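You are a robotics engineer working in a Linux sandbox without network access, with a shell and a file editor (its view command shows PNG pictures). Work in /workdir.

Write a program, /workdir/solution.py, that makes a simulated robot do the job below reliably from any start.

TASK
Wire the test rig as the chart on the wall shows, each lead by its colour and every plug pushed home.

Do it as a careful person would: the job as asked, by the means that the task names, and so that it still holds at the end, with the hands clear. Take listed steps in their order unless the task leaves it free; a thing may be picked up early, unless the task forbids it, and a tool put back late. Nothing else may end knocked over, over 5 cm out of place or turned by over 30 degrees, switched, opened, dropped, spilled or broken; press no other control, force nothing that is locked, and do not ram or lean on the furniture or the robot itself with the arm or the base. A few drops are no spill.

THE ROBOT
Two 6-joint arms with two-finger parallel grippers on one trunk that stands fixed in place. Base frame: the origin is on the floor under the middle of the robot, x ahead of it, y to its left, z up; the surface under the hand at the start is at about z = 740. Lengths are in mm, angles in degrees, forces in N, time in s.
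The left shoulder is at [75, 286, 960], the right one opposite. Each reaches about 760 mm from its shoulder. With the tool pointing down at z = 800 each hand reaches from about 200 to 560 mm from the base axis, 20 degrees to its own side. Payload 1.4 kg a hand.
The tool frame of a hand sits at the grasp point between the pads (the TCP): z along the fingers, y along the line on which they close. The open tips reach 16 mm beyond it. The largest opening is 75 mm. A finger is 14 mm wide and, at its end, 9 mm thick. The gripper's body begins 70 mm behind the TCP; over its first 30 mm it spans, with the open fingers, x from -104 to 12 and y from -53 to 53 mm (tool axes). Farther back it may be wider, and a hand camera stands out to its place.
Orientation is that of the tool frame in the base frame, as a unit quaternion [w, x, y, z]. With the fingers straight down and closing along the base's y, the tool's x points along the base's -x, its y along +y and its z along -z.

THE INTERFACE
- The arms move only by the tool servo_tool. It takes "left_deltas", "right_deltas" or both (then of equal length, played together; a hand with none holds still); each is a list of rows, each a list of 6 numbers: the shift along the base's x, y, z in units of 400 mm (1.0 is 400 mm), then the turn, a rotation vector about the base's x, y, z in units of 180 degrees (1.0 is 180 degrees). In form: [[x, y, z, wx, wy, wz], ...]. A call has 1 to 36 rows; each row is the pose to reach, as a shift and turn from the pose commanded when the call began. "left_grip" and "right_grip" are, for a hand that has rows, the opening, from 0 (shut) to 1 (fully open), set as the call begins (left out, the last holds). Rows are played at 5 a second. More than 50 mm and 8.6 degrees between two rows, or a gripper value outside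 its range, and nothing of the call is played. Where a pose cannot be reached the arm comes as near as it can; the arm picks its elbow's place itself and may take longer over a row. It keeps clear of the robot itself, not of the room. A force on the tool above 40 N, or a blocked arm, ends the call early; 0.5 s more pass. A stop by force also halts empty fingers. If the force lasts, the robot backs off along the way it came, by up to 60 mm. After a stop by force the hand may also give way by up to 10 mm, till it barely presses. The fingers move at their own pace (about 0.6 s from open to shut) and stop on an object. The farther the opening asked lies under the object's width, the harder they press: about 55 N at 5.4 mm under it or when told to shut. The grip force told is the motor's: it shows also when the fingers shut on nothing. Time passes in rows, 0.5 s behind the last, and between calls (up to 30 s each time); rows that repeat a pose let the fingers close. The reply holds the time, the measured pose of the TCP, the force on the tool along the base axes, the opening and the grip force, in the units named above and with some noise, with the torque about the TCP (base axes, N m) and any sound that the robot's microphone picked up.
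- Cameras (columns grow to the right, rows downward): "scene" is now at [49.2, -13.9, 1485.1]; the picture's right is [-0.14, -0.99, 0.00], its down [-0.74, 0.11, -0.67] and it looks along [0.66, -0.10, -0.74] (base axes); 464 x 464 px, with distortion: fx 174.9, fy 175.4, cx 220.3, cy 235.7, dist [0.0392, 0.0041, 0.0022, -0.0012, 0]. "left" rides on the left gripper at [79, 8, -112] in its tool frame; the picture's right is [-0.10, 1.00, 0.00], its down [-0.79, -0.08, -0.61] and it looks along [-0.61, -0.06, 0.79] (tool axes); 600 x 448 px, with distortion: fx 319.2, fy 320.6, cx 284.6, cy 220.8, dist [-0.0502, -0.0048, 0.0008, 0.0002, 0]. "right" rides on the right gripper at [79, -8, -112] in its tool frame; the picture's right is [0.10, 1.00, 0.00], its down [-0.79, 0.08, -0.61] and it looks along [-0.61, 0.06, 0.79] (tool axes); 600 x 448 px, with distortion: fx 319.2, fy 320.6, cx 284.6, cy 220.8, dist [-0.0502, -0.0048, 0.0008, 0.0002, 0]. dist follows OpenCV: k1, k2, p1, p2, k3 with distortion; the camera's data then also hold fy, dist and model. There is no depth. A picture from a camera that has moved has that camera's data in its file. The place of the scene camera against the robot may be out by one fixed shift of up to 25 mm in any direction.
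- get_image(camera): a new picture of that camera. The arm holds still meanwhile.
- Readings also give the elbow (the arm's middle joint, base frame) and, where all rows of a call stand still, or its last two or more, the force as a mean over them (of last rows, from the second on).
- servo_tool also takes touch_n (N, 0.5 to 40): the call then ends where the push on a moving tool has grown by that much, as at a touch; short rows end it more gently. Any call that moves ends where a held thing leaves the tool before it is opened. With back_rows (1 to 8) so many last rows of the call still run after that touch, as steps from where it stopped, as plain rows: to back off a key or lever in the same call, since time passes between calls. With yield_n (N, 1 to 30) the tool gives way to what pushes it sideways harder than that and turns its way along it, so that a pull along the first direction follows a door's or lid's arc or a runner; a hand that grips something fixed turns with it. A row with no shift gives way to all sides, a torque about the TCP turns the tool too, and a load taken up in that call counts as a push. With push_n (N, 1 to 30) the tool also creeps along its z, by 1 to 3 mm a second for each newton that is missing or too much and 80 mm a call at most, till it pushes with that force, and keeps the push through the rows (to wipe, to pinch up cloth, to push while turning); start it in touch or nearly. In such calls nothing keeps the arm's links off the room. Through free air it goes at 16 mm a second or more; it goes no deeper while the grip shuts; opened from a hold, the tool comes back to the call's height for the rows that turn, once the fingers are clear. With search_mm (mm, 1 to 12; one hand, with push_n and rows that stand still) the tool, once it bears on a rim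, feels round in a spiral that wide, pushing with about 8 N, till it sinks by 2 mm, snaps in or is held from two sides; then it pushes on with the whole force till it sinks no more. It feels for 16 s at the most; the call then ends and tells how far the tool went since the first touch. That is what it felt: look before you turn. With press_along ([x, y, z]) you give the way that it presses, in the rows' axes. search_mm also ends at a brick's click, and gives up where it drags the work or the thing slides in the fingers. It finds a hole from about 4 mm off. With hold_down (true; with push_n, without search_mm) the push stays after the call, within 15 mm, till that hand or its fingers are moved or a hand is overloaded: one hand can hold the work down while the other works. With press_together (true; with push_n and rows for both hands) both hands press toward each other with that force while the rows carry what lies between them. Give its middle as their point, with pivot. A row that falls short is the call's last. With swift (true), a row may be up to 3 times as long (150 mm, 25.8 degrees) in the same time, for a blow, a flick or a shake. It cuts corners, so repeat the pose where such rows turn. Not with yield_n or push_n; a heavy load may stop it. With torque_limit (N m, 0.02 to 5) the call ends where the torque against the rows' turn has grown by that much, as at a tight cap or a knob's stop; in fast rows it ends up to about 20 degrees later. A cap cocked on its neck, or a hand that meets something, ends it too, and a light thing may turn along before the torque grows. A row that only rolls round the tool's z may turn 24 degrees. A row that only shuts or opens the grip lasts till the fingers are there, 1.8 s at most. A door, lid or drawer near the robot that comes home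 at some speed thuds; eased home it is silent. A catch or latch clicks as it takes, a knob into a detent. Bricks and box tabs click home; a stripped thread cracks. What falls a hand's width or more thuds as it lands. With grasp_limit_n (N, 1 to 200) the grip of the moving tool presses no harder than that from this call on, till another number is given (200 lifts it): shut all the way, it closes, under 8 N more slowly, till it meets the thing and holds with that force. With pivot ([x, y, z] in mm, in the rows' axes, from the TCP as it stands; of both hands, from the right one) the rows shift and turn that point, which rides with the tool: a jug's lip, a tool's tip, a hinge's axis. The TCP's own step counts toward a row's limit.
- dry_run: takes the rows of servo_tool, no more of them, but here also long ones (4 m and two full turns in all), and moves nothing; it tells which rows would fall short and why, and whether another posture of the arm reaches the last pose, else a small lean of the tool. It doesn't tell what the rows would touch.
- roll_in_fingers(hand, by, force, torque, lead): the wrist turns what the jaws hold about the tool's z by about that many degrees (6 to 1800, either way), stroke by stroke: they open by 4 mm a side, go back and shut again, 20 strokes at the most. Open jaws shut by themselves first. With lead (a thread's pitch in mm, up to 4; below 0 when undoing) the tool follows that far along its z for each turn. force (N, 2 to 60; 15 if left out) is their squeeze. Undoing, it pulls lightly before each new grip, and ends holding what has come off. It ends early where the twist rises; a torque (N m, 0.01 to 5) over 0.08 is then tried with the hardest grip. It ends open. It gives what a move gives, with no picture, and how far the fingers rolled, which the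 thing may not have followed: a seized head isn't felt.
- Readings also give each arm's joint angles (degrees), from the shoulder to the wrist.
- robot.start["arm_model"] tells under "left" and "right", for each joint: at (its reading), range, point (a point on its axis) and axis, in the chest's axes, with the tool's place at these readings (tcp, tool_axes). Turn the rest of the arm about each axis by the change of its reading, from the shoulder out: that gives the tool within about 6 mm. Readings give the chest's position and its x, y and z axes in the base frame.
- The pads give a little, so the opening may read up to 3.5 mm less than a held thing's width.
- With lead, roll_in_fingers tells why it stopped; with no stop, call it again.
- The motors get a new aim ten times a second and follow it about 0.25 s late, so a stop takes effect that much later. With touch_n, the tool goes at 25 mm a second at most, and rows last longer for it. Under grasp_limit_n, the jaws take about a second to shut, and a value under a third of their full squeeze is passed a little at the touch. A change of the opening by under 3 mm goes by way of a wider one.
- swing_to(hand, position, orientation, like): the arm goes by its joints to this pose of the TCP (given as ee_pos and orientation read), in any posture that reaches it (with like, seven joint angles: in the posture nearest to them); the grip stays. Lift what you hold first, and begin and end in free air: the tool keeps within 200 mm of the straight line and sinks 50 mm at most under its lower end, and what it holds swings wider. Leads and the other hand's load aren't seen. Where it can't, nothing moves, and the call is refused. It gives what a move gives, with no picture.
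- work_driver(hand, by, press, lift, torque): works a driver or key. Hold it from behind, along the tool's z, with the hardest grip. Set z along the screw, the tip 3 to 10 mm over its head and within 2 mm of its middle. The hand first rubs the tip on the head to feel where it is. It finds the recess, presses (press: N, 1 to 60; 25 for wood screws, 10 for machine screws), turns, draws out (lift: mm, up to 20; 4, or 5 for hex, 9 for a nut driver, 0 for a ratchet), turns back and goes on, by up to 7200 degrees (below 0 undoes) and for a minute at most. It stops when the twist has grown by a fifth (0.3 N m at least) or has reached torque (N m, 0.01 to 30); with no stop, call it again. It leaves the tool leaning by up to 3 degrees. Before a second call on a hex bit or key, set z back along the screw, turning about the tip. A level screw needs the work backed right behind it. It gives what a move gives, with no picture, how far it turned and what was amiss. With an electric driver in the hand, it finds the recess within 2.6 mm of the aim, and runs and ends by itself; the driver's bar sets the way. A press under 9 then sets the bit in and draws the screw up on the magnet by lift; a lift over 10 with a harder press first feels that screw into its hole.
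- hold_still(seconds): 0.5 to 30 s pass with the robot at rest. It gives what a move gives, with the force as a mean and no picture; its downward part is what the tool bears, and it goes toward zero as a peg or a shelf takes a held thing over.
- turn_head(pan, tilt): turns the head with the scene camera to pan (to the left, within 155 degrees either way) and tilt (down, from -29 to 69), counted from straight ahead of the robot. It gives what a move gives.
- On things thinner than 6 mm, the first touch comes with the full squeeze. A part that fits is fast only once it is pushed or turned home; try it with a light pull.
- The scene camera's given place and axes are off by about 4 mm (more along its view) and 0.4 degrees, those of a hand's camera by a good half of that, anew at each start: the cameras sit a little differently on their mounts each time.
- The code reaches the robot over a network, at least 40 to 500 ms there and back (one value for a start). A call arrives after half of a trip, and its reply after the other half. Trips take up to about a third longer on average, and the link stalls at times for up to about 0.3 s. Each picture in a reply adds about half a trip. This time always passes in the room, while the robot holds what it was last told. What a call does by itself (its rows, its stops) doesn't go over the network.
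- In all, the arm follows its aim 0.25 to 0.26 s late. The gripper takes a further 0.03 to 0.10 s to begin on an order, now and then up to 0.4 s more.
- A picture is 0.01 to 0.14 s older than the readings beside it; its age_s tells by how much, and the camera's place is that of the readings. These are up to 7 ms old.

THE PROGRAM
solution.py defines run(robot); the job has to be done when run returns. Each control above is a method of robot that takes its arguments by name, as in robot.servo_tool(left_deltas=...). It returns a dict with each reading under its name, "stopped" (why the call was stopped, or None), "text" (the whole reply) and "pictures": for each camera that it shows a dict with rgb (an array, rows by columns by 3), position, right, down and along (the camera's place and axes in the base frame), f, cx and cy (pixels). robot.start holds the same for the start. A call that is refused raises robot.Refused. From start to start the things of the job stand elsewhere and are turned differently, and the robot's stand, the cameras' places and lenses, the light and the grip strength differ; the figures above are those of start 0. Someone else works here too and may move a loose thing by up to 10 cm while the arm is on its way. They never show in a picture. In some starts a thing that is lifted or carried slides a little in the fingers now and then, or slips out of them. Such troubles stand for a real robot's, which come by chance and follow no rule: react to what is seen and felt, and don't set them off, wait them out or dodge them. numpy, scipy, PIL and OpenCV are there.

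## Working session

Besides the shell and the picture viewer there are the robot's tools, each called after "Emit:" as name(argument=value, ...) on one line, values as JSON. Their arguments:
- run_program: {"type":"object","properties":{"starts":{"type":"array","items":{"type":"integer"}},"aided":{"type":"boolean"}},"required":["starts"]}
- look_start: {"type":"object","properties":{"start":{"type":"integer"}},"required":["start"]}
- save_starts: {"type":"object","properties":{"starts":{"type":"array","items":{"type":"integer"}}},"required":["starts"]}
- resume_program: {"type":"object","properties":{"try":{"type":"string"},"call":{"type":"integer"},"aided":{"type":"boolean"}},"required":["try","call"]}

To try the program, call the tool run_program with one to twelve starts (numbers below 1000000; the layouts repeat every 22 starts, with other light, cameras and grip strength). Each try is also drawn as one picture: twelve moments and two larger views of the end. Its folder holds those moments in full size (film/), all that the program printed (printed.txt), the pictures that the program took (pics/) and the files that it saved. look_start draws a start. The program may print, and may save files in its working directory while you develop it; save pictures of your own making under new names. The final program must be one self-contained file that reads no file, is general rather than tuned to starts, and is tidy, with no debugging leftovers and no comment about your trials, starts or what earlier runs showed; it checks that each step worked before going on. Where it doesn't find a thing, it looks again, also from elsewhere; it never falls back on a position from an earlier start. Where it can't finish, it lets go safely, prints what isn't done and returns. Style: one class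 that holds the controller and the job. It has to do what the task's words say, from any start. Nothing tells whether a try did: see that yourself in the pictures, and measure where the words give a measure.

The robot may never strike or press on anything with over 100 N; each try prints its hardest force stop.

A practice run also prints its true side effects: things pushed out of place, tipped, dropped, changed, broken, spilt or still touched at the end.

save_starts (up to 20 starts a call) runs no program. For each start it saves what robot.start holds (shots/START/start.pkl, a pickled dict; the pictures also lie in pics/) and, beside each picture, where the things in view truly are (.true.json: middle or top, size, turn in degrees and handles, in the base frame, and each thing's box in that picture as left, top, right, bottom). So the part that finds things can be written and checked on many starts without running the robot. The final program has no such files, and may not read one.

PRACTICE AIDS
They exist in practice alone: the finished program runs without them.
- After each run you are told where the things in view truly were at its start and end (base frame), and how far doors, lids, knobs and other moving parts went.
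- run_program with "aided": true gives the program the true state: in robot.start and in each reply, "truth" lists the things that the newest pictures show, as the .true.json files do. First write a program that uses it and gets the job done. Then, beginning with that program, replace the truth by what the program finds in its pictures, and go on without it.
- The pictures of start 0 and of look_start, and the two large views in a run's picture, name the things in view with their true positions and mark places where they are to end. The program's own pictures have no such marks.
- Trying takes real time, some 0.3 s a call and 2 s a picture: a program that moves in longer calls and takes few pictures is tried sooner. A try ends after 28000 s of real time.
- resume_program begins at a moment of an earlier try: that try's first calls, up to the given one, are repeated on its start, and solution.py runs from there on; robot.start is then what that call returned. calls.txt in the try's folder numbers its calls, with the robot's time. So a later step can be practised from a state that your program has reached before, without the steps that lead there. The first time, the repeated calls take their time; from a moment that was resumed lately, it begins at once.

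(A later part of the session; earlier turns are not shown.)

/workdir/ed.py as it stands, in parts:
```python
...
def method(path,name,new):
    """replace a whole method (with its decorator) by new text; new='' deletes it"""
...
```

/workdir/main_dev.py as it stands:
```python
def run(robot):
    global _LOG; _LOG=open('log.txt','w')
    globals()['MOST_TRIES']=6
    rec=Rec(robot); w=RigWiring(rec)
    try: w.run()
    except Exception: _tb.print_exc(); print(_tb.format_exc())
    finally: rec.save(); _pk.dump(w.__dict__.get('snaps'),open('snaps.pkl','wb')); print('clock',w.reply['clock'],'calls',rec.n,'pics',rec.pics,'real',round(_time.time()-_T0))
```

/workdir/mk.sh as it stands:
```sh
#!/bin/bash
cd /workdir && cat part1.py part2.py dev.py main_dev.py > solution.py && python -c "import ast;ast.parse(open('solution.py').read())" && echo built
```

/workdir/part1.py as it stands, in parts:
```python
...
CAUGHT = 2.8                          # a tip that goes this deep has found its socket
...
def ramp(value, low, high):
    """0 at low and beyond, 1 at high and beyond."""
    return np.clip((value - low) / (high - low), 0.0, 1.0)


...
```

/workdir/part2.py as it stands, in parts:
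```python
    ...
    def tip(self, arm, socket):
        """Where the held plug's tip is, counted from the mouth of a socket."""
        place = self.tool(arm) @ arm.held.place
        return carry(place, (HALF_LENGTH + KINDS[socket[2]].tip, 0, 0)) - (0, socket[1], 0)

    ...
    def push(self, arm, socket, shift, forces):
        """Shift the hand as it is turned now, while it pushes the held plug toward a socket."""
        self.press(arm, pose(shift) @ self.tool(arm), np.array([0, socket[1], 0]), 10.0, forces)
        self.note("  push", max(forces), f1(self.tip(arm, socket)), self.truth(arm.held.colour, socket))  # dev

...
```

```bash
cd /workdir && sed -n 420,830p part2.py
```

```text
            if self.around(miss, kind, tolerance):
                self.shut_on(arm, plug.place, colour, kind)
                arm.held.place, self.loose[colour] = arm.held.place @ ahead, others
                return
            goal = pose(plug.place[:3, :3] @ np.clip(-0.8 * miss, -6, 6)) @ goals[-1]
            goals = [pose((0, 0, 6)) @ goal, goal]
        raise Trouble("the fingers did not get around the %s plug again" % colour)

    def tug(self, plug, colour, socket):
        """Draw a hidden, hemmed in or badly lying plug into the open by its lead. Tells whether that was tried."""
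        end = np.r_[plug.place[:2, 3], REST_Z]
        inward = np.sign(self.mate(colour, socket)[1] - socket[1])
        view = self.overlook(self.arm_near(end[1], socket[1]), end + (0, 60 * inward, 0))
        plan = view and self.plan_tug(view, colour, socket, end)
        self.note("tug", colour, f1(end[:2], 0), plan and (plan[0].hand, f1(plan[1][:2, 3], 0), round(heading(plan[1])), round(lean_of(plan[2])), f1(plan[3], 0)))  # dev
        if not plan:
            return False
        arm, place, hold, shifts = plan
        self.travel(arm, pose((0, 0, 30)) @ place @ hold, opening=LEAD_OPENING)
        view = self.look(arm)
        across = np.dstack(np.meshgrid(np.arange(-4.0, 5), np.arange(-14.0, 15), 0.0))
        seen = self.sample(self.likeness(view, colour), self.pixels(view, carry(place, across)))
        aside = np.average(across[..., 1], weights=seen) if seen.sum() > 15 else 0.0    # the stand may hide it
        goal = place @ pose((0, aside, 0)) @ hold
        self.go(arm, goal, speed=50.0)
        self.grip(arm, 0.0, 6)
        self.note("  lead", round(seen.sum()), f1(difference(goal, place @ hold)[:3]), f1(difference(self.tool(arm), goal)[:3]), "width", arm.opening)  # dev
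        if not 0.6 < arm.opening < 4.5:
            raise Trouble("the fingers did not shut on the %s lead alone" % colour)
        self.go(arm, *[pose(shift) @ goal for shift in shifts], speed=100.0)
        self.note("  drawn", arm.opening)  # dev
        self.let_go(arm)
        self.back_off(arm, (0, 0, 35))
        plug.place = pose(shifts[-1]) @ plug.place
        return True

    # ----------------------------------------------------------- plugging in

    def tip(self, arm, socket):
        """Where the held plug's tip is, counted from the mouth of a socket."""
        place = self.tool(arm) @ arm.held.place
        return carry(place, (HALF_LENGTH + KINDS[socket[2]].tip, 0, 0)) - (0, socket[1], 0)

    def aim(self, arm, socket, depth, aside=(0, 0)):
        """The hand's pose that puts the held plug's tip this deep into a socket."""
        return pose((0, *aside)) @ self.home(socket, KINDS[socket[2]].tip - depth) @ inverse(arm.held.place)

    def push(self, arm, socket, shift, forces):
        """Shift the hand as it is turned now, while it pushes the held plug toward a socket."""
        self.press(arm, pose(shift) @ self.tool(arm), np.array([0, socket[1], 0]), 10.0, forces)
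        self.note("  push", max(forces), f1(self.tip(arm, socket)), self.truth(arm.held.colour, socket))  # dev

    def line_up(self, arm, socket, side):
        """Measure the socket and the held plug, and set its tip lightly on the face just above the socket."""
        self.go(arm, self.aim(arm, socket, -28, (2 * SIDE[arm.hand], -7)), speed=60.0)
        far = self.look(arm)
        if not (self.track_rig(arm, far, socket=socket) or self.track_rig(arm, far, (14, 9, 6, 4, 2, 2))):
            raise Trouble("the rig was lost from view")
        self.note("  rig", round(far.rig.share, 2), round(far.rig.matched), f1(far.start[1:3]), f1(far.rig.change))  # dev
        self.check_grip(arm)
        self.go(arm, self.aim(arm, socket, -5, (side, 3)), speed=50.0)
        near = self.look(arm)
        self.track_rig(arm, near, (3, 2, 2))
        self.note("  rig", round(near.rig.share, 2), round(near.rig.matched), f1(near.rig.change))  # dev
        if not (self.measure_held(arm, near, far) and 32 < lean_of(self.aim(arm, socket, 0)) < 64):
            raise Trouble("the %s plug does not sit right in the fingers" % arm.held.colour)
        if np.any(np.abs(self.tip(arm, socket) - (-5, side, 3)) > (3.0, 3.5, 3.0)):
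            self.note("  again", f1(self.tip(arm, socket)))  # dev
            self.go(arm, self.aim(arm, socket, -14, (side, 1)), self.aim(arm, socket, -5, (side, 3)), speed=50.0)
            self.track_rig(arm, self.look(arm), (3, 2, 2))
        self.note("  before", f1(self.tip(arm, socket)))  # dev
        if np.linalg.norm(self.tip(arm, socket) - (-5, side, 3)) > 12:
            raise Trouble("something holds the %s plug back" % arm.held.colour)
        self.trim(arm, socket, side, 1.0)
        depth, _, height = self.tip(arm, socket)
        self.push(arm, socket, (1 - depth, 0, 4.5 - height), (0.0, 0.0))
        self.trim(arm, socket, side, 0.4)
        self.note("  trimmed", f1(self.tip(arm, socket)), self.truth(arm.held.colour, socket))  # dev

    def trim(self, arm, socket, side, tolerance):
        """Take the tip sideways by the wrist's yaw joint alone, which moves most finely."""
        for _ in range(4):
            miss = side - self.tip(arm, socket)[1]
            if abs(miss) < tolerance:
                return
            turn = miss / self.levers(arm, np.array([0, socket[1], 0]))[1, WRIST_YAW]
            slack = np.sign(turn) * (arm.leads[int(turn > 0)] - (arm.aim - arm.link))
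            aim = arm.aim.copy()
            aim[WRIST_YAW] += turn + np.sign(turn) * max(slack[WRIST_YAW], 0.0)
            self.play(arm, np.linspace(arm.aim, aim, 5)[1:])

    def poke(self, arm, socket):
        """Press the tip on the face and advance. Gives how deep it seems to have gone into the socket.

        As the soft wrist gives way to the advance, the tip slides down across the socket.
        """
        self.push(arm, socket, (0, 0, 0), (0.0, 3.5))
        touch, _, height = self.tip(arm, socket)
        for advance, level in ((max(11 - touch, 8), -1), (5, -3), (5, -4)):
            self.push(arm, socket, (advance, 0, level - height), (3.5, 3.5))
            depth, _, height = self.tip(arm, socket) - (min(touch, 1.0), 0, 0)
            if self.snapped or depth > CAUGHT or height < -2.0:
                break
        if height < -3.0 and not self.snapped:      # a hand that has sunk this low would cock the plug
            self.push(arm, socket, (0, 0, 0.5 - height), (3.5, 3.5))
            depth = self.tip(arm, socket)[0] - min(touch, 1.0)
        return depth

    def push_home(self, arm, socket, depth):
        """Push a held plug that is this deep in a socket all the way in, and let go of it.

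        False, with the plug still in the hand, if it neither snaps nor goes that far.
        One that slips out of the fingers may be stuck in the socket.
        """
        length, mouth = KINDS[socket[2]].tip, self.tip(arm, socket) - (depth, 0, 0)
        for force in (17.0, 24.0):
            try:
                self.push(arm, socket, (max(length + 2 - depth, 2.0), 0, 0),
                          (3.5, 7.0, *np.linspace(7.0, force, 4)[1:], force + 0.5, *np.linspace(force, 3.5, 4)))
            except Trouble as trouble:
                print("While pushing:", trouble)
            depth, *aside = self.tip(arm, socket) - mouth
            missed = depth < 4.0 or np.linalg.norm(aside) > 4.5
            if self.snapped or missed or not self.has_plug(arm):
                break
        self.push(arm, socket, (0, 0, 0), (3.5, 0.0))
        if self.has_plug(arm) and not self.snapped and (missed or depth < length - 3.0):
            return False
        self.leave_plugged(arm, socket)
        return True

    def insert(self, arm, socket):
        """Bring the held plug to its socket and push it home."""
        self.travel(arm, self.aim(arm, socket, -34, (3 * SIDE[arm.hand], -3)))
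        for side in (0.0, 0.0, 1.0, -1.0, 2.0, -2.0):
            self.check_grip(arm)
            self.snapped = False
            self.line_up(arm, socket, side)
            early = -self.tip(arm, socket)[0]
            if early > 3.5:      # the plug has touched too soon, so it sits farther ahead in the fingers
                arm.held.place = arm.held.place @ pose((early, 0, 0))
                continue
            depth = self.poke(arm, socket)
            if (self.snapped or depth > CAUGHT) and self.push_home(arm, socket, depth):
                return
        raise Trouble("the %s plug did not go into %s" % (arm.held.colour, socket[0]))

    def gap(self, view, socket):
        """How far the plug in a socket stands out from home. None if no plug is made out."""
        doubt = np.diag(np.array([3.0, 1.0, 1.0, 1.0, 1.5, 1.5]) ** 2)
        view.soft, fits = self.ratios(view.rgb) * np.float32([1.0, 1.0, 0.6]), []
        for gap in (0, 2, 4, 7, 10):
            place = inverse(view.camera) @ self.home(socket, gap)
            fits.append(self.fit(view, place, lambda p: self.plug_edges(view, socket[2], p), place,
                                 doubt, (6, 5, 4, 3), 0.7))
        best = max(fits, key=lambda fit: fit.share)
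        place = view.camera @ best.place
        cover = self.cover(view, self.plugged[socket], socket[2], place)
        self.note("  gap", socket[0], [(round(float(-HALF_LENGTH - (view.camera @ f.place)[0, 3]), 1), round(float(f.share), 2)) for f in fits], "cover", round(cover, 2), "rig", round(view.rig.share, 2), self.truth(self.plugged[socket], socket))  # dev
        self.last_gap = best.share, cover, place  # dev
        return -HALF_LENGTH - place[0, 3] if best.share > 0.4 and cover > 0.25 else None

    def side_views(self, socket):
        """Arms and poses for looking along the rig's face at a socket, best first."""
        for yaw, arm in itertools.product((80, 65, 45, 20), self.arms_for(socket)):
            for lean, side in itertools.product((0, 15, 28), (1, -1)):
                goal = tool_pose((-48, socket[1] + 12 * side, 60), yaw * side, lean)
                if self.has_room(arm, goal, 6.0):
                    yield arm, goal

    def inspect(self, socket):
        """Look at the plug in a socket, from more than one place if need be. Gives its gap."""
        for arm, goal in itertools.islice(self.side_views(socket), 3):
            try:
                self.travel(arm, goal, opening=0.0)
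                view = self.look(arm)
                gap = self.gap(view, socket) if self.track_rig(arm, view, sideways=True) else None
            except Trouble as trouble:
                print("While looking at %s: %s" % (socket[0], trouble))
                continue
            self.note("  inspect", socket[0], f1(difference(goal, tool_pose((0, 0, 0)))[3:], 0), round(view.rig.share, 2), round(view.rig.matched), f1(view.rig.change))  # dev
            if gap is not None:
                return gap
        return None

    def take_plugged(self, socket, gap):
        """Take hold of a plug that is in its socket but not home. Gives the arm."""
        place, hold = self.home(socket, gap), self.hold(48)
        arm = max(self.arms_for(socket), key=lambda arm: self.posture(arm, place @ hold) is not None)
        self.travel(arm, pose((-10, 0, 28)) @ place @ hold, opening=self.opening_for(hold, socket[2]))
        self.track_rig(arm, self.look(arm))
        self.go(arm, place @ hold, speed=40.0)
        self.snapped = False
        try:
            self.shut_on(arm, place, self.plugged[socket], socket[2])
        finally:
            if arm.opening < 6:
                del self.plugged[socket]
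        return arm

    def push_again(self, socket, gap):
        arm = self.take_plugged(socket, gap)
        self.push(arm, socket, (0, 0, 0), (0.0, 3.5))
        if not self.push_home(arm, socket, KINDS[socket[2]].tip - gap):
            self.leave_plugged(arm, socket)

    def pull_out(self, socket, gap):
        """Draw a plug that will not go home out again, clear of any lead that it may have pinched."""
        arm = self.take_plugged(socket, gap)
        self.push(arm, socket, (-22, 0, 0), (0.0, -4.0, -2.0, 0.0))
        if self.tip(arm, socket)[0] > 0:
            self.leave_plugged(arm, socket)
        else:
            del self.plugged[socket]
            self.back_off(arm, (-65, 0, -12), 60.0)

    def leave_plugged(self, arm, socket):
        self.plugged[socket] = arm.held.colour
        if self.snapped:
            self.latched.add(socket)
        self.let_go(arm)
        self.back_off(arm, (-12, 0, 32), 80.0)

    # --------------------------------------------------------------- the job

    def fetch(self, colour, socket):
        """Get the plug for a socket into a hand, ready for plugging in. Gives that arm.

        A plug that lies badly, or has given trouble where it lies, is first brought elsewhere.
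        """
        tries, kind = self.failures[socket], socket[2]
        for step in range(6):
            plug = self.find_plug(colour, socket)
            tangled = step < 2 and tries % 4 < 2 and plug.hemmed * (1 + tries) > HEMMED
            if (tangled or plug.score == 0 or (step, tries % 4) == (0, 3)) and self.tug(plug, colour, socket):
                continue
            if plug.score == 0:
                raise Trouble("no loose %s plug was found" % colour)
            direct = (step, tries % 4) != (0, 2) and self.plan_insertion(plug.place, socket)
            plan = (*direct, None, None) if direct else self.plan_turn(plug.place, colour, socket)
            if not plan:
                if self.tug(plug, colour, socket):
                    continue
                raise Trouble("the %s plug is out of reach" % colour)
            arm, hold, place, final = plan
            self.note("taking", colour, arm.hand, f1(difference(hold, tool_pose((0, 0, 0)))[3:], 0), "" if direct else ("to", f1(place[:2, 3], 0), round(heading(place)), final is not None))  # dev
            self.pick_up(arm, hold, plug, colour, kind)
            if arm.held.on_edge or not direct and final is None:
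                self.lay_down(arm, plug.place if direct else place)
                continue
            if not direct:
                self.regrip(arm, place, final)
            if not arm.held.on_edge:
                return arm
            self.lay_down(arm, place)
        raise Trouble("the %s plug does not come to lie well" % colour)

    def connect(self, colour, socket):
        """Get a plug of this colour home in this socket: it has to be heard to snap and seen to sit close."""
        gap, tries = None, self.failures[socket]
        if socket in self.plugged or tries % 3 == 2:
            self.plugged[socket] = colour
            gap = self.inspect(socket)
        if gap is None:
            self.plugged.pop(socket, None)
            self.latched.discard(socket)
            self.insert(self.fetch(colour, socket), socket)
            gap = self.inspect(socket)
        if gap is not None and (gap > HOME_GAP or socket not in self.latched):
            self.push_again(socket, gap)
            gap = self.inspect(socket)
        if socket in self.latched:
            home = gap is None or gap < MOST_GAP
        else:
            home = gap is not None and gap < HOME_GAP and tries > 2
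        if not home:
            if gap is not None and tries % 2:
                self.pull_out(socket, gap)
            raise Trouble("the plug is not home")
        self.seated[socket] = max(HOME_GAP, (gap or 0.0) + 0.6)

    def put_away(self, arm, socket):
        """Lay the held plug on a free part of the mat, or else right where it is.

        One that has slid goes down tip first, since a hand that leans farther would put its camera on the mat.
        """
        now = self.tool(arm) @ arm.held.place
        if now[0, 3] > -50:
            self.back_off(arm, (-25, 0, 0), 40.0)
        pitch = max(lean_of(inverse(arm.held.place)) - 46, 0.0)
        dipped = pose((0, 0, 0.4 * pitch), (0, pitch, 0))
        places = self.resting_places(arm.held.colour, socket)[:40] if socket else []
        free = (place for place in places if self.has_room(arm, place @ dipped @ inverse(arm.held.place), 8.0, 12.0))
        here = pose((min(now[0, 3], -90), now[1, 3], REST_Z), (0, 0, heading(now)))
        self.lay_down(arm, next(free, here) @ dipped)

    def recover(self, socket=None):
        """Lay down what the working hand holds, and take the hand up."""
        arm = self.busy
        try:
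            if arm and arm.held and arm.opening > 6:
                self.put_away(arm, socket)
        except Trouble as trouble:
            print("While laying a plug down:", trouble)
        try:
            if arm:
                if arm.held or arm.opening < 30:
                    self.let_go(arm)
                self.back_off(arm, (0, 0, np.clip(20 - self.tool(arm)[2, 3], 0, 50)))
        except Trouble as trouble:
            print("While taking the hand up:", trouble)

    def get_arm_ready(self, arm):
        """Measure a hand's camera against its fingers, and then the arm against the rig."""
        side = SIDE[arm.hand]
        for x, y, z, lean in ((-200, 170, 150, 0), (-180, 260, 120, 10), (-150, 100, 120, 10)):
            self.travel(arm, tool_pose((x, y * side, z), 0, lean), opening=FULL_OPENING)
            if self.calibrate_mount(arm, self.look(arm)):
                break
        for x, y, z, lean in ((-150, 40, 150, 40), (-120, 20, 110, 40), (-170, 70, 170, 45), (-110, 0, 90, 35)):
            self.travel(arm, tool_pose((x, y * side, z), 0, lean), opening=0.0)
            if self.find_rig_from_hand(arm, self.look(arm)):
                return
        raise Trouble("the %s hand's camera did not find the hub" % arm.hand)

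    def get_ready(self):
        self.state[:4] = (-530, 80, -778, 0)
        for arm in self.arms.values():
            self.park(arm)
        self.find_rig_from_head()
        for arm in (self.arms["right"], self.arms["left"]):
            self.get_arm_ready(arm)
            self.study_chart(arm)
            self.survey(arm)
        if not self.leads:
            raise Trouble("the chart could not be read")
        self.note("base", f1(self.state[:4]), {c: [(f1(p.place[:2, 3], 0), round(heading(p.place)), f1([p.score, p.hemmed], 2)) for p in l] for c, l in self.loose.items()})  # dev

    def unfinished(self):
        return [(colour, socket) for colour, sockets in self.leads.items()
                for socket in sockets if socket not in self.seated]

    def rank(self, colour, socket):
        """Sorts the plugs into the order of the work.

        What has failed twice waits. The rest goes side by side and lead by lead: upper leads
        before those that they lie on, and so that no lead comes to hang over loose plugs.
        Of a lead's plugs the one that lies nearer to the rig or to the stand goes first.
        """
        device, port = self.leads[colour]
        low, high = sorted((device[1], port[1]))
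        others = [plug.place[:2, 3] for other, plugs in self.loose.items() if other != colour for plug in plugs]
        below = sum(ramp(x, -170, -30) ** 2 for x, y in others if low - 25 < y < high + 25)
        own = self.loose.get(colour, [])
        plug = self.meant_for(own, colour, socket)
        x = plug.place[0, 3] if plug else -150.0
        cramped = max(x + 70, self.base()[0, 3] + STAND[0] + 60 - x, 0.0)
        return (self.failures[socket] // 2, -np.sign(device[1]), not {device, port} & set(self.seated),
                any(plug.hemmed > 1.6 * HEMMED for plug in own), round(below, 1),
                -np.mean([plug.place[0, 3] for plug in own] or [-400]), -cramped, socket is port)

    def wire(self):
        """Connect plug after plug. What fails is tried again later."""
        while True:
            due = [job for job in self.unfinished() if self.failures[job[1]] < MOST_TRIES]
            if not due:
                return
            colour, socket = min(due, key=lambda job: self.rank(*job))
            self.mark(colour, socket)  # dev
            try:
                self.connect(colour, socket)
            except Trouble as trouble:
                print("%s plug for %s: %s" % (colour, socket[0], trouble))
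                self.failures[socket] += 1
                self.recover(socket)

    def check_all(self):
        """Look at all plugs once more, since a later lead may have tugged at an earlier one."""
        wary, self.popped = self.popped, False
        for socket in sorted(self.seated, key=lambda socket: socket[1]):
            gap = self.inspect(socket)
            if wary if gap is None else gap > self.seated[socket]:
                del self.seated[socket]

    def run(self):
        try:
            self.get_ready()
            self.wire()
            for _ in range(3):
                seated = len(self.seated)
                self.check_all()
                if len(self.seated) == seated:
                    break
                self.wire()
        except (Trouble, self.robot.Refused) as trouble:
            print("Stopped:", trouble)
            self.recover()
        try:
            if self.busy:
                self.park(self.busy)
        except (Trouble, self.robot.Refused) as trouble:
            print("While parking:", trouble)
        for colour, socket in self.unfinished():
            print("Not done: the %s plug is not home in %s" % (colour, socket[0]))
        if not self.leads:
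            print("Not done: no lead is wired")
        elif not self.unfinished():
            print("All plugs are home.")
```

```bash
cd /workdir && cat ed.py && cat t70.py && python t70.py 033 | tail -40; cat s1.py
```

```text
def sub(path,*pairs):
    s=open(path).read()
    for a,b in zip(pairs[::2],pairs[1::2]):
        assert s.count(a)==1,(s.count(a),a)
        s=s.replace(a,b)
    open(path,'w').write(s)
def method(path,name,new):
    """replace a whole method (with its decorator) by new text; new='' deletes it"""
    import re
    s=open(path).read()
    m=re.search(r'(    @staticmethod\n)?    def %s\(.*?(?=\n    @staticmethod|\n    def |\n    # ---|\Z)'%name,s,re.S)
    assert m,name
    s=s[:m.start()]+(new.strip('\n')+'\n' if new else '')+s[m.end()+(0 if new else 1):]
    open(path,'w').write(s)
# the tip before each hard push, and whether it snapped
import sys,re,glob,numpy as np
rows=[]
for f in sorted(sum([glob.glob(f'runs/{p}*/log.txt') for p in sys.argv[1:]],[])):
    L=open(f).read().split('\n'); col=''
    for i,l in enumerate(L):
        if '=====' in l: col=' '.join(l.split('=====')[1].split()[:2])
        if 'trimmed' in l:
            tips=[];j=i+1;snap=False;hard=False; last=None; held=None
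            for k in range(i,max(i-9,0),-1):
                if ' held ' in L[k]: held=L[k].split('held')[1]; break
            while j<len(L) and not re.search(r' rig | gap |=====',L[j]):
                if 'snap' in L[j]: snap=True
                m=re.search(r'push ([\d.]+) \[(.*?)\]',L[j])
                if m:
                    v=[float(x) for x in m[2].split()]
                    if float(m[1])>10: hard=True; last=v
                    elif not hard and float(m[1])==3.5: tips.append(v)
                if 'While pushing' in L[j]: hard=True
                j+=1
            rows.append((f.split('/')[1],re.search(r'/ *(\d+)',l)[1],col,snap,hard,tips,last,held))
ok=[r for r in rows if r[3]]; print(len(rows),len(ok))
T=np.array([r[5][-1] for r in ok]); F=np.array([r[5][0] for r in ok])
print('last light tip pct',np.percentile(T,[0,2,10,50,90,98,100],axis=0).round(1).T)
print('first touch pct',np.percentile(F,[0,2,10,50,90,98,100],axis=0).round(1).T)
for r in rows:
    if not r[3]: print(r[0],r[1],r[2],'HARD' if r[4] else 'soft',r[5],r[6],r[7])
print()
for r in ok:
    if r[5][-1][2]<-3.5 or r[5][0][0]>3: print('ok',r[0],r[1],r[2],r[5],r[6],r[7])
print('small advance:')
for r in sorted(rows,key=lambda r:r[5][-1][0]-r[5][0][0]):
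    d=r[5][-1][0]-r[5][0][0]
    if d<3.3 and r[4]: print('SNAP' if r[3] else 'miss',round(d,1),r[0],r[1],r[2],r[5],r[6])
print('late touch:',[(r[2].split()[0],r[5][0][0]) for r in rows if r[5][0][0]>4.5])
for c in ('red','white','purple','yellow','green','blue'): print(c,np.percentile([r[5][0][0] for r in rows if r[2].startswith(c)],[5,25,50,75,95]).round(1),np.percentile([r[5][-1][0]-r[5][0][0] for r in ok if r[2].startswith(c)],[0,5,50,95]).round(1))
033_start74 74 white CAMERA soft [[-3.6, 0.0, 1.3], [-0.9, 0.3, -4.4]] None  0.9 66 [-0.1 -0.3 -0.1]
033_start74 100 purple SOUND HARD [[4.4, 0.4, 5.6], [7.9, -0.2, -5.5]] None  0.8 49 [0.4 -1.7 6.2]

ok 033_start66 47 red BATTERY [[4.8, 0.2, 8.0], [9.0, 0.1, -0.6]] [14.6, 0.1, -0.1]  0.75 46 [-0.4 0.5 0.4]
ok 033_start66 90 green SERVO [[1.0, 0.3, 3.1], [5.5, 0.2, -5.9]] [13.2, 0.5, -5.4]  0.92 75 [-0.6 -2.5 10.8]
ok 033_start67 51 red BATTERY [[3.6, -0.0, 5.0], [8.1, -1.2, 0.3]] [13.1, -0.9, 0.9]  0.74 41 [0.0 1.4 -1.2]
ok 033_start67 58 red POWER [[5.0, -1.0, 8.5], [9.2, 1.3, -0.4]] [14.6, 0.9, -0.2]  0.93 53 [-0.2 0.8 -0.9]
ok 033_start68 47 red BATTERY [[4.0, 0.1, 5.9], [7.9, -0.1, 0.2]] [13.6, 0.0, 0.2]  0.81 50 [-0.3 0.4 -0.0]
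ok 033_start68 54 red POWER [[5.0, -0.9, 5.2], [8.5, 0.7, -0.8]] [14.3, 0.6, -0.6]  0.93 50 [-0.3 0.6 -0.6]
ok 033_start68 61 purple SPEAKER [[3.6, -1.0, 5.8], [11.4, 0.6, -1.1]] [17.8, 0.0, -0.7]  0.81 47 [-0.1 -0.5 0.5]
ok 033_start68 84 white CAMERA [[-1.3, 1.1, 0.9], [2.9, 1.3, -3.7]] [7.6, 0.4, -3.9]  0.69 57 [0.1 -2.2 6.7]
ok 033_start69 46 yellow B [[3.2, 0.7, 1.4], [9.4, 0.0, 0.7]] [15.6, 0.2, 0.2]  0.95 70 [-0.0 -0.1 -0.1]
ok 033_start69 63 red POWER [[3.4, 0.3, 4.1], [7.6, 0.6, 0.4]] [12.9, 0.5, 1.2]  0.93 49 [0.0 0.7 -0.5]
ok 033_start70 34 yellow JOYSTICK [[-1.9, 0.7, 1.3], [4.6, 1.6, -4.5]] [10.2, 1.3, -4.4]  0.95 78 [0.1 -1.5 9.4]
ok 033_start70 67 purple SOUND [[3.2, 0.7, 5.4], [9.5, 0.2, -1.8]] [17.5, 0.7, -1.1]  0.94 57 [0.0 -0.3 0.3]
ok 033_start70 76 purple SPEAKER [[3.2, 2.0, 3.6], [10.9, 1.7, -1.2]] [17.0, 1.3, -1.2]  0.88 53 [-0.0 0.0 -0.0]
ok 033_start71 92 white USB [[3.5, 0.6, 5.8], [7.1, 0.6, -0.9]] [12.7, 0.9, -0.5]  0.9 74 [-0.4 0.3 -0.2]
ok 033_start72 42 yellow B [[3.1, 3.2, 3.9], [9.6, 1.8, -0.1]] [16.5, 1.1, -0.3]  0.9 72 [-0.1 -0.3 0.0]
ok 033_start72 56 red POWER [[3.3, 1.1, 5.3], [7.8, 3.0, 0.3]] [12.7, 2.0, 0.4]  0.93 50 [0.1 0.6 -2.2]
ok 033_start72 83 purple SOUND [[4.2, -0.8, 6.3], [11.3, -0.9, -1.4]] [18.3, -1.0, -1.1]  0.88 50 [-0.1 0.3 -0.2]
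ok 033_start73 36 yellow JOYSTICK [[0.5, 0.7, 2.9], [4.3, 0.0, -6.4]] [12.6, 0.3, -6.3]  0.77 70 [-0.6 -1.9 10.7]
ok 033_start73 55 red BATTERY [[1.2, 0.0, 2.3], [5.2, -0.5, -5.2]] [12.2, -0.4, -4.5]  0.75 44 [-0.2 -0.4 3.3]
ok 033_start74 76 white CAMERA [[-3.6, 0.3, 1.3], [-0.4, 0.3, -4.3]] [1.9, 0.2, -3.5]  0.9 63 [0.1 1.1 -4.6]
ok 033_start74 92 purple SPEAKER [[3.3, 0.8, 5.0], [10.9, -0.4, -1.6]] [17.5, -0.7, -1.3]  0.88 52 [0.2 2.8 1.0]
ok 033_start75 42 yellow B [[0.6, 0.8, 3.2], [4.8, 0.5, -4.3]] [13.5, 0.5, -3.7]  0.92 77 [0.3 -2.3 6.8]
ok 033_start75 52 red BATTERY [[4.0, 0.3, 6.3], [8.0, -0.6, -1.1]] [13.5, -0.4, -0.9]  0.74 43 [-0.0 -0.3 -0.1]
ok 033_start75 86 purple SPEAKER [[3.3, -1.0, 4.7], [9.4, -1.0, -1.3]] [17.6, -1.0, -1.4]  0.8 45 [0.0 -0.4 -0.7]
ok 033_start84 53 yellow JOYSTICK [[3.3, -1.8, 1.7], [9.6, -1.1, -0.7]] [16.6, -1.4, -0.9]  0.76 59 [-0.4 -0.3 -0.2]
ok 033_start84 69 purple SPEAKER [[4.2, 0.3, 5.3], [11.1, 0.6, -1.8]] [18.1, 0.2, -2.1]  0.82 48 [-0.1 -1.1 0.1]
small advance:
miss 1.0 033_start70 74 purple SPEAKER [[2.9, -1.2, 5.5], [3.7, -1.0, 0.5], [3.9, -1.9, -1.4]] [3.5, -1.5, -4.4]
miss 3.1 033_start67 34 yellow JOYSTICK [[2.2, -0.5, 5.2], [5.3, -0.6, -8.1]] [10.3, -0.6, -10.2]
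SNAP 3.2 033_start74 76 white CAMERA [[-3.6, 0.3, 1.3], [-0.4, 0.3, -4.3]] [1.9, 0.2, -3.5]
late touch: [('red', 4.8), ('red', 5.0), ('red', 5.0), ('red', 5.8), ('red', 5.8)]
red [0.3 1.2 2.2 4.  5.8] [3.5 3.9 4.2 5.1]
white [-3.6 -2.4 -1.   0.4  3.2] [3.2 3.3 4.4 6.9]
purple [0.6 1.4 2.7 3.2 4.2] [4.6 6.1 7.6 8.1]
yellow [-1.4  0.   0.7  2.5  3.2] [3.8 4.2 6.5 7.6]
green [-0.7 -0.2  0.3  1.   1.3] [4.5 6.1 7.2 7.9]
blue [-0.4  0.   0.6  1.4  2. ] [5.2 5.5 6.8 7.7]
# one line for each attempt at a socket
import sys,re
for run in sys.argv[1:]:
    out=[]
    for l in open(f'runs/{run}/log.txt'):
        if '=====' in l: p=l.split(); k=re.search(r'/ *(\d+)',l)[1]; out.append(f"{k}:{l.split('=====')[1].split()[1][:4]} ")
        elif not out: continue
        elif 'taking' in l and "'to'" in l: out[-1]+='T'
        elif ' tug ' in l: out[-1]+='G'
        elif 'trimmed' in l: out[-1]+='p'
        elif 'heard' in l: out[-1]+={'snap':'!','pop':'<POP>','thud':'<THUD>'}.get(l.split()[-1],'<%s>'%l.split('heard')[1].strip())
        elif 'push 17.5' in l: out[-1]+='h'
        elif 'push 24.5' in l: out[-1]+='H'
        elif l.startswith('##') and 'clock' not in l and 'Not done' not in l: out[-1]+=' {'+re.sub(r'.*?: ','',l.strip(),count=1)[:45].replace('the ','')+'}'
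    print(run,' | '.join(out))
```

```bash
cd /workdir && cat > tmp/e1.py <<'EOF'
from ed import *
method('part2.py','poke','''
    def poke(self, arm, socket):
        """Press the tip on the face and advance. Gives how deep it seems to have gone into the socket.

        As the soft wrist gives way to the advance, the tip slides down across the socket.
        """
        self.push(arm, socket, (0, 0, 0), (0.0, 3.5))
        touch, _, height = self.tip(arm, socket)
        face = touch - ramp(touch, 1.0, 2.0)      # a late touch may already be a little way inside
        for advance, level in ((max(11 - touch, 8), -1), (5, -3), (5, -4)):
            self.push(arm, socket, (advance, 0, level - height), (3.5, 3.5))
            depth, _, height = self.tip(arm, socket) - (face, 0, 0)
            if self.snapped or depth > CAUGHT or height < -2.0:
                break
        if height < -3.0 and not self.snapped:      # a hand that has sunk this low would cock the plug
            self.push(arm, socket, (0, 0, 0.5 - height), (3.5, 3.5))
            depth = self.tip(arm, socket)[0] - face
        return depth
''')
EOF
PYTHONPATH=. python tmp/e1.py && ./mk.sh
```

```text
built
```

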